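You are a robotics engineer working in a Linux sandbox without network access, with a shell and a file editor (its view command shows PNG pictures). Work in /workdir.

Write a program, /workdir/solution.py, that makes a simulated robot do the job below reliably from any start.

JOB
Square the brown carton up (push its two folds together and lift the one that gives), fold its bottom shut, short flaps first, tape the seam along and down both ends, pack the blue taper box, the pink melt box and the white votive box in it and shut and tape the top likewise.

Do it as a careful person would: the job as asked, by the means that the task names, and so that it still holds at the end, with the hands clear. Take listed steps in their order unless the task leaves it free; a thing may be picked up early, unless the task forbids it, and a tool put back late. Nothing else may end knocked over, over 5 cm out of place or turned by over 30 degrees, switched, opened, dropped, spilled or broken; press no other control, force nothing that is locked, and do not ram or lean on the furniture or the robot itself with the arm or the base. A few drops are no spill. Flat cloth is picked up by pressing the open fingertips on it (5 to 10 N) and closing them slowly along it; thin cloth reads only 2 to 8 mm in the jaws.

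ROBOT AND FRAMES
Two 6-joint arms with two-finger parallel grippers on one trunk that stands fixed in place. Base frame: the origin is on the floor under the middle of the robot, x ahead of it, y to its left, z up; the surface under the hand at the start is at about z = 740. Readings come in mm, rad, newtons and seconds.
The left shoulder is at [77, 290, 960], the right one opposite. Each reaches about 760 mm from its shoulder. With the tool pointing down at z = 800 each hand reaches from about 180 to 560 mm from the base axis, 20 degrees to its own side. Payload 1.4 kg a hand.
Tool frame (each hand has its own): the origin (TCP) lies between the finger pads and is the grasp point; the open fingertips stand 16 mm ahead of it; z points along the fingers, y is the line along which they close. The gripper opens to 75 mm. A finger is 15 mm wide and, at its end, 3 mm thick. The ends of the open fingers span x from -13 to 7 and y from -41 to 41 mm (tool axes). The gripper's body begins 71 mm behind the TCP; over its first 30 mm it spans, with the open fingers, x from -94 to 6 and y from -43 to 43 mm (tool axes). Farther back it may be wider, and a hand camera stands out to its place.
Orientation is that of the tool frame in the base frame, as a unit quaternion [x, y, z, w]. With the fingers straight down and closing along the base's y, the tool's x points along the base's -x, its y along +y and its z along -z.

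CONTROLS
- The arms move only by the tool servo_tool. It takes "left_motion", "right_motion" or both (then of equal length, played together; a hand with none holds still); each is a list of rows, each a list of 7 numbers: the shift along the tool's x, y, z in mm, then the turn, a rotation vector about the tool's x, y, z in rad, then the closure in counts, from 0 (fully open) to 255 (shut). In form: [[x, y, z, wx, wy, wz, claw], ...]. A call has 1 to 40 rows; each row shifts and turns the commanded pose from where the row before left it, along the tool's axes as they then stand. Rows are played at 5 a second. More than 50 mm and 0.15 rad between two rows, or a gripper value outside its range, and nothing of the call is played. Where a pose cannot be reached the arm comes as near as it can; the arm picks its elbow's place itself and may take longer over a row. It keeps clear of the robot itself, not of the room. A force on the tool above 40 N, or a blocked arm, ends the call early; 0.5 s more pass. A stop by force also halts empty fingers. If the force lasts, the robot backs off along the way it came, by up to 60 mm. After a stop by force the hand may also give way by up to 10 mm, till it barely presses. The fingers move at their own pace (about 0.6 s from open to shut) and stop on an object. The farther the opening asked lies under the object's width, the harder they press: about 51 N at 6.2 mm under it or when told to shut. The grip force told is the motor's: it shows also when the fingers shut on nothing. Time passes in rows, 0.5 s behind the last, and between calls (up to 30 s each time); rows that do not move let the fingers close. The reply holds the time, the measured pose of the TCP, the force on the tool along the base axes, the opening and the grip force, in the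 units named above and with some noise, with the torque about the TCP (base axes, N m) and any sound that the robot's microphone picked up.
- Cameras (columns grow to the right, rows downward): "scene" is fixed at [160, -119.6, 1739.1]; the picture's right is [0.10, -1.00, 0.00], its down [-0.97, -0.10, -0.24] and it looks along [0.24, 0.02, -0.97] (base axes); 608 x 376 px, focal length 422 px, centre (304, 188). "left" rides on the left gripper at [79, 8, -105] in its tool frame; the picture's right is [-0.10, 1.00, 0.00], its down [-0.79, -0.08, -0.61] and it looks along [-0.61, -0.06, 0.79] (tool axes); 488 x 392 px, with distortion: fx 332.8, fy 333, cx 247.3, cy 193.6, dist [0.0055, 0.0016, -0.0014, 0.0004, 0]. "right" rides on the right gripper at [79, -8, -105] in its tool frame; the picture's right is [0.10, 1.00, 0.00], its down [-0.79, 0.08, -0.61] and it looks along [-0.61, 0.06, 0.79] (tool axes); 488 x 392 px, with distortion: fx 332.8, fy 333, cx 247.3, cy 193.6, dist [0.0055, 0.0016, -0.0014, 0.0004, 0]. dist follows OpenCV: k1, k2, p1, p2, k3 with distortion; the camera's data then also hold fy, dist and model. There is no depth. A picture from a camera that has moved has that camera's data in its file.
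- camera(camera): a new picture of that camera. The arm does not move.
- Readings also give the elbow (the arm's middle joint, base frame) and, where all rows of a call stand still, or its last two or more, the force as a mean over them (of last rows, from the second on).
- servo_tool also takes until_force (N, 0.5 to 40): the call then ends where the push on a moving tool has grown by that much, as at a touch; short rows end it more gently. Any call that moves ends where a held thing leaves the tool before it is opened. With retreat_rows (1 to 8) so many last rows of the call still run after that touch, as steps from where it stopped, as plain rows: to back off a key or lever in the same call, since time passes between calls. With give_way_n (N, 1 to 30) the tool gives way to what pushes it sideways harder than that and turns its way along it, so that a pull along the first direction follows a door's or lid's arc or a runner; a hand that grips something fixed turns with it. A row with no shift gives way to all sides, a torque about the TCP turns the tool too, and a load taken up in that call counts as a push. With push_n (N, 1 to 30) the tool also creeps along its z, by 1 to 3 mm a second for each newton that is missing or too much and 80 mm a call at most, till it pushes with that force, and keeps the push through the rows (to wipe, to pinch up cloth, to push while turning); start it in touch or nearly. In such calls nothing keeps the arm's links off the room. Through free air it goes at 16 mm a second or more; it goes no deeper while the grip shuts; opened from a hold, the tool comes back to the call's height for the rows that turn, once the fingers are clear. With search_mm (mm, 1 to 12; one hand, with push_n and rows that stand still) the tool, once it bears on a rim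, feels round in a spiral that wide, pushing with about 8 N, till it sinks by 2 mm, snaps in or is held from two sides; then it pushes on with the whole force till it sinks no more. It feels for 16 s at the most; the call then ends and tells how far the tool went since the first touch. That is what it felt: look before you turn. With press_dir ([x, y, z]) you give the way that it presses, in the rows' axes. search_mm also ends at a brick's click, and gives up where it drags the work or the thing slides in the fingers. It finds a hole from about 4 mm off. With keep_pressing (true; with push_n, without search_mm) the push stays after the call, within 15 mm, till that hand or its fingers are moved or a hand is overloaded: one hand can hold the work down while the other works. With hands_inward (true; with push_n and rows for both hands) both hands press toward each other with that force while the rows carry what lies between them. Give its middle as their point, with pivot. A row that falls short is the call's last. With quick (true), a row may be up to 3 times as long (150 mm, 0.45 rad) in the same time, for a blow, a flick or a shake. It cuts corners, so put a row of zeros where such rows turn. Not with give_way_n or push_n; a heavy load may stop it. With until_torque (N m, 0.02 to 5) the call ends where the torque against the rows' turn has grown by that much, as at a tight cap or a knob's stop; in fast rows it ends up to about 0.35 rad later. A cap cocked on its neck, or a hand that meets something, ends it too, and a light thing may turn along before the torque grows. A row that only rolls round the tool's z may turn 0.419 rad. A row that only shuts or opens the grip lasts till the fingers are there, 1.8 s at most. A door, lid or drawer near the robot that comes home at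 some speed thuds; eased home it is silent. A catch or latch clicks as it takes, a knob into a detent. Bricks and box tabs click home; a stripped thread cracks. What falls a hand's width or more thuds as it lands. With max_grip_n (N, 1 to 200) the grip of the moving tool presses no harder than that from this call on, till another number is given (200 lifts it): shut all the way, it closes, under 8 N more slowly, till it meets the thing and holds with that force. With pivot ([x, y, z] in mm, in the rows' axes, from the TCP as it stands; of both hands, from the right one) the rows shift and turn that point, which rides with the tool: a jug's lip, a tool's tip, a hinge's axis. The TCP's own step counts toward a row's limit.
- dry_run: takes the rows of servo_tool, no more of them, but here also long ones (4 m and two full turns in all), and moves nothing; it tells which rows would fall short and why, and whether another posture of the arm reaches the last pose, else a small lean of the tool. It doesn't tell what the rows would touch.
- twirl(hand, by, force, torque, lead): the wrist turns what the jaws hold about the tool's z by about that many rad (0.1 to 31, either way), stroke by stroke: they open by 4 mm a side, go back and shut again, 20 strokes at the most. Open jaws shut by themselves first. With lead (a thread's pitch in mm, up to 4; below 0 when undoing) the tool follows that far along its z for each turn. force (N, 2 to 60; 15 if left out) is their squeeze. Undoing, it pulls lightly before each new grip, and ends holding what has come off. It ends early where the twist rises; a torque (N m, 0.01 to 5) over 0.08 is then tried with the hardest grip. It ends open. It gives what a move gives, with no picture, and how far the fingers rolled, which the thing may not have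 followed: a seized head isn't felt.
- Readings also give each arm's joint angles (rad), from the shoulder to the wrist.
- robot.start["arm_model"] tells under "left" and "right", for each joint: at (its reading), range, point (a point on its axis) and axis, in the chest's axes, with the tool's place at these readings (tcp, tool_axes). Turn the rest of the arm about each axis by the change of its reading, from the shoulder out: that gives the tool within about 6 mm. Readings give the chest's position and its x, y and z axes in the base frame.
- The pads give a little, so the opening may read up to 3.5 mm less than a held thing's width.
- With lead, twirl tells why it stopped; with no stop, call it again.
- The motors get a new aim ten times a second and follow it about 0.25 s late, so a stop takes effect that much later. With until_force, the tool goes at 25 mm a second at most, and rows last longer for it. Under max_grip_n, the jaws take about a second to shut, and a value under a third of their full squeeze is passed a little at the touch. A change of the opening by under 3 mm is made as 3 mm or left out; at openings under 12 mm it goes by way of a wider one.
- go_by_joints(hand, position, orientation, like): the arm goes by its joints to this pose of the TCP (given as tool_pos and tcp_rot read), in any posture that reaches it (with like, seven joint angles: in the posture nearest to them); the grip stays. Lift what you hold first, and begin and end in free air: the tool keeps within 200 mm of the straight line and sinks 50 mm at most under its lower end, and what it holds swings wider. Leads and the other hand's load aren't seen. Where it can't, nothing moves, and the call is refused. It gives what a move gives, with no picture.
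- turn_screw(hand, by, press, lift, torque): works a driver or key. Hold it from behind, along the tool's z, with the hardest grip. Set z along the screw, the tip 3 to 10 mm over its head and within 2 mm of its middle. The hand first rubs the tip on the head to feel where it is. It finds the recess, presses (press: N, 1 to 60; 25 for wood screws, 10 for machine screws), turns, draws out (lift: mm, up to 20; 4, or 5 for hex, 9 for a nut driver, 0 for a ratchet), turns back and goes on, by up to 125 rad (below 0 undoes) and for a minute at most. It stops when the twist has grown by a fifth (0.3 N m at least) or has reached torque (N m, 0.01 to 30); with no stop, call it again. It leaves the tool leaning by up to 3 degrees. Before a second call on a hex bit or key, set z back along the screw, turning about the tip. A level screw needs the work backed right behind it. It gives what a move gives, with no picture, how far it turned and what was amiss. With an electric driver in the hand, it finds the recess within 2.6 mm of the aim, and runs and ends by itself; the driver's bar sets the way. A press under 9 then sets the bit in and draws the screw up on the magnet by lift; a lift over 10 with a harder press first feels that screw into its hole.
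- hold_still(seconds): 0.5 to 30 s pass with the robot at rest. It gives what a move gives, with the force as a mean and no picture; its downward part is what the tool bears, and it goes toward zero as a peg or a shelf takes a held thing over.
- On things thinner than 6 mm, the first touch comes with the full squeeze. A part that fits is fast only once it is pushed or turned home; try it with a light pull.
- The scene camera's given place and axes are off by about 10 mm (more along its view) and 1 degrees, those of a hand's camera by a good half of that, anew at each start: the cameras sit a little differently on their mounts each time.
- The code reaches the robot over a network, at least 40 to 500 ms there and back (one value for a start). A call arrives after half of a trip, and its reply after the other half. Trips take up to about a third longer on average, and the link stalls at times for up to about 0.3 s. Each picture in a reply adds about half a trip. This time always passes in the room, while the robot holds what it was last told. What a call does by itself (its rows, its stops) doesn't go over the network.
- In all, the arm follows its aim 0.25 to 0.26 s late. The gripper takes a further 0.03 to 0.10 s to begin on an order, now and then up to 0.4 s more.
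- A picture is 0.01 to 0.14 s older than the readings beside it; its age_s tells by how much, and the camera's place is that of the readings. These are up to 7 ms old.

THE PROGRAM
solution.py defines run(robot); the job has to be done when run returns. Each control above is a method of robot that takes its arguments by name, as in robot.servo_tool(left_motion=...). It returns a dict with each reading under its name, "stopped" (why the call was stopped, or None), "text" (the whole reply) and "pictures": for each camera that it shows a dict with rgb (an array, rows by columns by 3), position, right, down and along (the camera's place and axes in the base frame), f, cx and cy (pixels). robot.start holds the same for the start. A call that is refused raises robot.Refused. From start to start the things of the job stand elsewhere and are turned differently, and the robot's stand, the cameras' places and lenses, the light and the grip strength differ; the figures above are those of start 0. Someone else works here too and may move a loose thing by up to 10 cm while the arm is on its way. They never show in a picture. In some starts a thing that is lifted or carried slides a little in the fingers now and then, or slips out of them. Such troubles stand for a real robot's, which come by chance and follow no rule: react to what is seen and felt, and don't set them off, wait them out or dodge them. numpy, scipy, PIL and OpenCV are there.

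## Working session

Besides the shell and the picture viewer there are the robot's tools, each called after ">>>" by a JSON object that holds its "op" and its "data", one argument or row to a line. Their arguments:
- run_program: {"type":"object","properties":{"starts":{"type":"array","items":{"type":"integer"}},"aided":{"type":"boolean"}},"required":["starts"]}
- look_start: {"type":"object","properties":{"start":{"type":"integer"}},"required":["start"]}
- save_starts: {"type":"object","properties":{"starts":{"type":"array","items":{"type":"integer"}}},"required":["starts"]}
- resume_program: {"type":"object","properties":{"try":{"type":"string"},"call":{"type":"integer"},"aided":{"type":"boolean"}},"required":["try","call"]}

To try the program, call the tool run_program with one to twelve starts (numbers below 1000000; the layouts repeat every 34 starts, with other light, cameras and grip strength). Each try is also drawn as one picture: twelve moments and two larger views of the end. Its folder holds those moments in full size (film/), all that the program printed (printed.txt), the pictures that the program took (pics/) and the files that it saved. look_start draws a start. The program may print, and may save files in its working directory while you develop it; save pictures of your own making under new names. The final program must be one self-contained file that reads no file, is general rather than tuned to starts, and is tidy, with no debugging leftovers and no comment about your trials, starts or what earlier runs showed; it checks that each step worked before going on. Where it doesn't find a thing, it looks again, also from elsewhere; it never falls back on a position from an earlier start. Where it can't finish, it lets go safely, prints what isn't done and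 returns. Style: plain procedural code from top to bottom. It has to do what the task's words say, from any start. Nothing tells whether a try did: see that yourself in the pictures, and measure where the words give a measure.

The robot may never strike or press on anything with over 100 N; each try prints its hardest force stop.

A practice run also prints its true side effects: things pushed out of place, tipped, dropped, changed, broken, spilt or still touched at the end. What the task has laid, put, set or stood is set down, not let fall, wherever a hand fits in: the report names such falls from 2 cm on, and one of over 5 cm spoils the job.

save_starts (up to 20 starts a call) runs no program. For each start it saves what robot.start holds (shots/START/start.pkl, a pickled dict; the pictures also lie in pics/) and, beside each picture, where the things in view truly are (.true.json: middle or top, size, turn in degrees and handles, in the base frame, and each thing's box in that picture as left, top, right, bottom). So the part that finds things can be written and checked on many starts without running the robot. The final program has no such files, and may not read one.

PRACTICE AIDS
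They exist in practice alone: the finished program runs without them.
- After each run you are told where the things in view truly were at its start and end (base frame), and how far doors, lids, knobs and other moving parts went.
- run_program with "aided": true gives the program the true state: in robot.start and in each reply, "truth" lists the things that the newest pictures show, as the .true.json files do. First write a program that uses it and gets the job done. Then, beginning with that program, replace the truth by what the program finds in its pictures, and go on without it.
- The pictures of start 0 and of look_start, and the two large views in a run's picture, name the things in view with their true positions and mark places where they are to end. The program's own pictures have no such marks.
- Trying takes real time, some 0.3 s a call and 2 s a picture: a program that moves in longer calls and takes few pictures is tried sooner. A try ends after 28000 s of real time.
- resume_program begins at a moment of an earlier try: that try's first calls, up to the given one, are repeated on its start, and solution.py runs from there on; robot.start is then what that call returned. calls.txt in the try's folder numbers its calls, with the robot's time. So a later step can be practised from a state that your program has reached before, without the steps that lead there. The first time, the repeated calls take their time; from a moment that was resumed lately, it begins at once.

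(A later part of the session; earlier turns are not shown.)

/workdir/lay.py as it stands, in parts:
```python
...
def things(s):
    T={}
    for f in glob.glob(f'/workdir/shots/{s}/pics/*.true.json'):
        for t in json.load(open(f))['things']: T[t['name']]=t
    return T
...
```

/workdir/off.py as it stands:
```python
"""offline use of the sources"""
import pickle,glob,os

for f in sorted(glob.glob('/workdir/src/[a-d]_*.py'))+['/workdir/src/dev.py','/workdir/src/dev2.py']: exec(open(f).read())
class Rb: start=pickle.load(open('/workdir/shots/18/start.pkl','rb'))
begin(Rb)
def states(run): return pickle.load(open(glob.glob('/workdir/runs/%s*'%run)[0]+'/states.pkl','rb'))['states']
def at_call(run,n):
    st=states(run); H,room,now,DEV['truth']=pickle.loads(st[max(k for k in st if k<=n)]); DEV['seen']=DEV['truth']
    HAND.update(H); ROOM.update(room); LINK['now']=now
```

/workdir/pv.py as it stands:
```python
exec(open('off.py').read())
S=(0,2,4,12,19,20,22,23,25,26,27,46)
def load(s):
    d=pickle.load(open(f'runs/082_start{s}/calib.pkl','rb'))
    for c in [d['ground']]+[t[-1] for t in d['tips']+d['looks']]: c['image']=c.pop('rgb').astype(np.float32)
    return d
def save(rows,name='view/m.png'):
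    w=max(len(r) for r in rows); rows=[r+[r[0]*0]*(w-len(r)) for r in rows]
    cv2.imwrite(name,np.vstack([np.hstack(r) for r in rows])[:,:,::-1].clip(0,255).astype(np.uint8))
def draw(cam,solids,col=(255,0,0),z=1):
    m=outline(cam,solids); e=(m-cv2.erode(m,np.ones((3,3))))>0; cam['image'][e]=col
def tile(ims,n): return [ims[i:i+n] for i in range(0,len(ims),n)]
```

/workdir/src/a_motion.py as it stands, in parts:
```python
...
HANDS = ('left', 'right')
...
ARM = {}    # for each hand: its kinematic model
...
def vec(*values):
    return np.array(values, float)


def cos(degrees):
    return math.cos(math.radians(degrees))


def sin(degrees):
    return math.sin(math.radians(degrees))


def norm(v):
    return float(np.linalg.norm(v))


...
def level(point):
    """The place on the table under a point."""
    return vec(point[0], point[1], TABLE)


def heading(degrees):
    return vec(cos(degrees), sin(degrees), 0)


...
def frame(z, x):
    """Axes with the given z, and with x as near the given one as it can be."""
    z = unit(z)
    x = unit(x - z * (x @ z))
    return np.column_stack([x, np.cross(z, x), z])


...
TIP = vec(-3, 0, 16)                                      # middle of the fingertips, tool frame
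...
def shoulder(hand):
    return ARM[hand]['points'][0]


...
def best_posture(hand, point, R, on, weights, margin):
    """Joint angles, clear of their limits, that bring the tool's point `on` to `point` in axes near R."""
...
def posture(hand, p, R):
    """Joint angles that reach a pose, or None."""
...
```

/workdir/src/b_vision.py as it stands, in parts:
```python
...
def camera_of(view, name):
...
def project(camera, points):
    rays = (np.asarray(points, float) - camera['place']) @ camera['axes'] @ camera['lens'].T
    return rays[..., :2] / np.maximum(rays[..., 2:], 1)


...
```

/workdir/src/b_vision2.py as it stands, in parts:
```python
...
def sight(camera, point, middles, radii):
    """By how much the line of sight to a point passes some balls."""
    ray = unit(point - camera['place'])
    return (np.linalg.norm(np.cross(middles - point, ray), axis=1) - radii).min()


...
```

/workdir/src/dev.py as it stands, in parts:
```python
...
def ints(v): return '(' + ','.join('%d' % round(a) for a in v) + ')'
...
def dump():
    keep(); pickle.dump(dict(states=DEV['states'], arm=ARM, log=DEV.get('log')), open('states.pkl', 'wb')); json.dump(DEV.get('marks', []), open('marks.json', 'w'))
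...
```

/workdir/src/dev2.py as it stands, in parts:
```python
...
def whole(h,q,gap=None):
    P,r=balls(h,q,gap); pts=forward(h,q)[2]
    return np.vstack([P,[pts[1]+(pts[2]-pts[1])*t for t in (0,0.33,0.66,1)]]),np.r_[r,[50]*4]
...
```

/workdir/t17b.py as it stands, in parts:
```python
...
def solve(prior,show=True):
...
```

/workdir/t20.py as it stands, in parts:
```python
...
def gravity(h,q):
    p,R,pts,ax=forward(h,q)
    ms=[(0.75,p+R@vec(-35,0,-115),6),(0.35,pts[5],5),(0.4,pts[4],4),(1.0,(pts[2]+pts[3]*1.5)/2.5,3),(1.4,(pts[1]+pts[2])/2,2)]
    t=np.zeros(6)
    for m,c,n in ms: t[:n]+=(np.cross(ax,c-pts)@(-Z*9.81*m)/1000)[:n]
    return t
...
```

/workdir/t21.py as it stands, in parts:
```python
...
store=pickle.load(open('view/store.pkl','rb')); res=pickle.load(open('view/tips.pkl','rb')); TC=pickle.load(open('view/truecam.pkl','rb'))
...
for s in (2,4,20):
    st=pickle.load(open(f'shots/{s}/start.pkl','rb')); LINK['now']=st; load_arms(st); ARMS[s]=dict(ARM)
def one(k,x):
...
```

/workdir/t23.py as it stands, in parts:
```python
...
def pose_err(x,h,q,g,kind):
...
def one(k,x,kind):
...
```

```bash
cd /workdir && cat > t24.py <<'EOF'
exec(open('t23.py').read().split("for kind in ('joint'")[0])
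def full(o,G): return np.r_[o[:12],G[:6],o[12:15]/3,G[6:9]/3,np.zeros(6)]
own=np.zeros((6,15)); G=np.zeros(9); op=np.r_[1.5,1,1,4,4,2,[4]*3,[.6]*3,[15]*3]; prior=np.r_[np.tile(op,6),[.2]*3,[1]*3,[3]*3]
def f(k,x): e,a,t=one(k,x,'geom'); return np.r_[e/1.5,a/1.5,t.ravel()/2.5],len(e)
for it in range(8):
    H=np.diag(1/prior**2); b=-H@np.r_[own.ravel(),G]
    for i,k in enumerate(keys):
        ARM.update(ARMS[k[0]]); z=np.r_[own[i],G]; r,n=f(k,full(z,z[15:])); J=np.array([(f(k,full(z+e*.01,(z+e*.01)[15:]))[0]-r)/.01 for e in np.eye(24)]).T
        w=np.r_[np.full(n,.15),10,10,np.ones(len(r)-n-2)]/(1+(r/(1.5 if it>3 else 10))**2); ix=np.r_[15*i:15*i+15,90:99]
        H[np.ix_(ix,ix)]+=J.T@(J*w[:,None]); b[ix]-=J.T@(w*r)
    d=np.linalg.solve(H,b); own+=d[:90].reshape(6,15); G+=d[90:]
print(G,np.sqrt(np.diag(np.linalg.inv(H)))[90:])
for i,k in enumerate(keys):
    ARM.update(ARMS[k[0]]); x=full(own[i],G); e,a,t=one(k,x,'geom'); h=k[1]; sg=1 if h=='left' else -1; out=[]
    for P,R in ((vec(307,127*sg,950),frame(-Z,-X)),(vec(450,-80,800),frame(-Z,-X)),(vec(450,300*sg,760),frame(-Z,-X)),(vec(450,-80,900),frame(-Z-Y*sg,-X)),(vec(300,500*sg,760),frame(-Z,-Y*sg))):
        q=best_posture(h,P,R,TIP,(1,1,1),8); out.append(ints(pose_err(x,h,q,gravity(h,q),'geom')[0]))
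    print(k[0],h[0],'edge %.2f'%np.median(abs(e)),np.round(own[i][:6],1),ints(own[i][6:9]),ints(own[i][12:]),'tips',*map(ints,t),'| err',*out)
pickle.dump((own,G),open('view/own.pkl','wb'))
EOF
time python t24.py
```

```text
[ 0.    0.03  0.05  0.41  0.15 -0.33  1.01 -0.92 -0.35] [0.2  0.01 0.03 0.09 0.2  0.84 0.4  0.38 0.61]
2 l edge 0.75 [-0.7  0.2 -0.7  4.8 -2.3  1.1] (2,1,-2) (21,5,-7) tips (-2,1) (-1,-4) (-1,-2) (-1,-1) (-3,-3) (-4,-2) (0,2) | err (3,10,-3) (5,17,-10) (1,2,-5) (7,14,-9) (12,-11,-4)
2 r edge 0.90 [-1.  -0.7  0.6  3.6 -1.3 -1.1] (1,0,-5) (18,5,-2) tips (1,-2) (0,0) (0,1) (-17,-16) (-2,1) (1,-7) | err (1,-8,1) (2,-9,1) (-2,0,2) (4,-4,0) (2,18,2)
4 l edge 0.66 [-1.   0.3 -0.6 -4.7 -2.8  0.4] (-4,6,6) (-22,4,2) tips (-4,3) (1,0) (-1,-2) (0,4) (2,-3) (-1,-3) (2,0) | err (-6,-10,-1) (-8,-8,0) (-3,2,-4) (-9,0,8) (-4,16,-1)
4 r edge 0.91 [ 1.2 -0.5  0.3  0.   2.4 -1.8] (0,1,-2) (6,-1,2) tips (-2,0) (-1,2) (-2,-1) (-2,2) (-3,4) (-4,-1) | err (3,-5,0) (1,-2,0) (2,-2,2) (0,1,-6) (1,3,1)
20 l edge 0.86 [ 1.5 -1.6  0.9  2.2  2.7 -0.5] (4,6,2) (17,2,-7) tips (2,1) (2,0) (2,2) (0,-4) (1,-2) (0,0) | err (2,10,-4) (2,5,-3) (3,-1,0) (1,1,-10) (8,-8,-3)
20 r edge 0.82 [ 0.1 -0.1  1.3  3.8  0.9 -1.1] (-1,0,-5) (25,4,8) tips (0,0) (1,1) (-1,1) (1,-2) (-3,-4) | err (6,-12,4) (3,-11,3) (-2,0,5) (5,-3,-3) (2,23,5)
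real	0m8.784s
user	0m8.866s
sys	0m0.080s
```

```bash
cd /workdir
cat > t25.py <<'EOF'
exec(open('t23.py').read().split("for kind in ('joint'")[0])
own,G=pickle.load(open('view/own.pkl','rb')); rng=np.random.default_rng(0)
def full(o,G): return np.r_[o[:12],G[:6],o[12:15]/3,G[6:9]/3,np.zeros(6)]
op=np.r_[1.2,.8,.8,3.5,2.5,1.3,[3.5]*3,[.5]*3,[20]*3]; allstore=dict(store)
for count,tips in ((3,0),(4,0),(5,0),(7,0),(11,0),(4,2),(5,3)):
  errs=[];rots=[]
  for i,k in enumerate(keys):
    ARM.update(ARMS[k[0]]); h=k[1]; sg=1 if h=='left' else -1
    W=[best_posture(h,P,R,TIP,(1,1,1),8) for P,R in ((vec(450,-80,800),frame(-Z,-X)),(vec(420,0,900),frame(-Z-Y*sg*.6,-X)),(vec(420,-150,900),frame(-Z+X*.5,Y*sg)),(vec(450,300*sg,760),frame(-Z,-X)))]
    for rep in range(3 if count<11 else 1):
        store[k]=[allstore[k][j] for j in rng.permutation(11)[:count]]; z=np.zeros(15); G0=np.r_[np.zeros(6),0,0,0]; nt=len(one(k,full(z,G0),'geom')[2]); use=np.repeat(rng.permutation(nt)<tips,2)
        def f(z): x=full(z,G0); e,a,t=one(k,x,'geom'); return np.r_[e/1.5,a/1.5,t.ravel()/2.5,pose_err(x,h,W[3],np.zeros(6),'geom')[0]/4],len(e)
        for it in range(6):
            r,n=f(z); J=np.array([(f(z+e*.01)[0]-r)/.01 for e in np.eye(15)]).T
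            w=np.r_[np.full(n,.15),10,10,use,1,1,1]/(1+(r/(1.5 if it>2 else 10))**2)
            z=z-np.linalg.solve(J.T@(J*w[:,None])+np.diag(1/op**2),J.T@(w*r)+z/op**2)
        D=[np.array(pose_err(full(z,G0),h,q,gravity(h,q),'geom'))-pose_err(full(own[i],G),h,q,gravity(h,q),'geom') for q in W]
        errs+=[d[0] for d in D]; rots+=[np.degrees(norm(d[1])) for d in D]
  errs=np.array(errs); print(count,tips,'mean',errs.mean(0),'rms',np.sqrt((errs**2).mean(0)),'max',abs(errs).max(0),'rot %.1f'%np.mean(rots))
EOF
time python t25.py
```

```text
3 0 mean [-0.95  0.53  1.05] rms [2.86 1.62 2.27] max [10.13  3.52  5.69] rot 0.6
4 0 mean [-0.46  1.29 -0.28] rms [2.48 2.12 2.61] max [9.49 4.85 8.1 ] rot 0.5
5 0 mean [ 1.37  0.74 -0.66] rms [2.34 1.95 2.04] max [5.93 4.79 3.9 ] rot 0.5
7 0 mean [ 1.38  0.62 -1.42] rms [2.08 1.67 1.94] max [3.84 3.78 4.49] rot 0.4
11 0 mean [ 1.38  1.   -1.17] rms [1.72 1.33 1.47] max [3.   2.49 2.72] rot 0.3
4 2 mean [-0.53  0.29 -0.08] rms [2.06 1.18 2.17] max [5.19 2.5  5.06] rot 0.5
5 3 mean [-0.01  0.69  0.41] rms [1.47 1.65 1.98] max [4.25 4.22 4.27] rot 0.4
real	0m45.113s
user	0m45.151s
sys	0m0.092s
```

```bash
cd /workdir && cat > t26.py <<'EOF'
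exec(open('pv.py').read())
print(np.degrees(ARM['right']['range']).round(), ARM['right']['points'])
G=np.array([(x,y,z) for x in range(270,680,50) for y in range(-480,330,50) for z in (745,900) if z<800 or (-300<y<120 and 300<x<600)],float)
C={}
for name,(hd,r,z,t) in dict(a=(70,290,300,20),b=(100,290,300,20),c=(130,290,300,20),d=(40,200,250,0),e=(90,200,160,0),f=(130,220,200,0)).items():
    for h in HANDS:
        out=heading(hd if h=='left' else -hd); C[name,h]=posture(h,level(shoulder(h))+out*r+Z*z,frame(out*sin(t)-Z*cos(t),-out))
    print(name,C[name,'right'] is not None and ints(np.degrees(C[name,'right'])))
for s in sorted(int(x) for x in os.listdir('shots') if x.isdigit()):
    st=pickle.load(open(f'shots/{s}/start.pkl','rb')); cam=camera_of(st['pictures']['scene'],'scene'); u=project(cam,G); inside=((u>0)&(u<(608,376))).all(1); out=''
    for h in HANDS:
        row=[]
        for name in 'abcdef':
            if C[name,h] is None: continue
            P,r=whole(h,C[name,h],75); row.append(sum(sight(cam,g,P,r)<0 for g in G[inside]))
        out+=' %s%s'%(h[0],row) if row[0] else ''
    if out or inside.mean()<0.93: print(s,ints(cam['place']),'%.2f'%inside.mean(),out.replace('np.int64','').replace('(','').replace(')',''))
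EOF
python t26.py
```

```text
[[-148.  173.]
 [ -88.  118.]
 [   2.  175.]
 [ -88.   88.]
 [   2.  178.]
 [-118.  118.]] [[  60.  -300.2  919. ]
 [  75.1 -287.1  959.9]
 [ 109.1 -257.5 1220. ]
 [ 298.5  -92.8 1245.5]
 [ 329.2  -66.1 1172.2]
 [ 300.1  -91.9 1136.2]]
a (-70,-4,94,69,90,0)
b (-100,-4,94,69,90,0)
c (-130,-4,94,69,90,0)
d (-40,-6,108,78,90,0)
e (-90,-3,126,57,90,0)
f (-130,-1,115,66,90,0)
6 (299,153,1707) 0.85 
8 (345,93,1710) 0.91 
11 (215,55,1756) 0.83 
25 (210,-690,1402) 0.93 
27 (-13,-898,1658) 1.00  r[70, 0, 0, 105, 0, 0]
46 (-12,-1072,1626) 1.00  r[71, 0, 0, 89, 0, 0]
49 (84,-655,1434) 0.99  r[126, 0, 0, 159, 0, 0]
```

```bash
cd /workdir && ls && wc -l src/*.py && cat mk.sh pr.sh
```

```text
body.py
body_full.py
body_main.py
body_pack.py
body_turn.py
cam.py
fr.py
kin.py
lay.py
lib0.py
lib1.py
mk.sh
mock.py
mont.py
off.py
old
pics
pr.sh
pv.py
runs
shots
show.py
solution.py
src
start0
t10.py
t11.py
t12.py
t13.py
t14.py
t15.py
t16.py
t17.py
t17b.py
t18.py
t19.py
t20.py
t21.py
t22.py
t23.py
t24.py
t25.py
t26.py
t4.py
t5.py
t6.py
t7.py
t8.py
t9.py
tr.py
trf.py
tv.py
view
  441 src/a_motion.py
  178 src/b_vision.py
   39 src/b_vision2.py
  502 src/c_steps.py
   92 src/dev.py
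   51 src/dev2.py
 1303 total
cat src/a_motion.py $(ls src/b_*.py 2>/dev/null) src/c_steps.py $(ls src/d_*.py 2>/dev/null) src/dev.py src/dev2.py body.py > solution.py && if [ -n "$1" ]; then python mock.py "$@" | grep -E 'MOCK|Trouble|Error|CHECK' | cut -c1-220 | tail -${T:-24}; fi
cat runs/$1*/printed.txt | sed -E 's/ [bflr]bf=(89|90)//g; s/ [lr]w=(89|90)//g; s/ t90//g; s/ t0//g; s/ \(the readings are from after the stop\)//; s/; the commanded pose is now the measured one//' | cut -c1-${W:-170}
```

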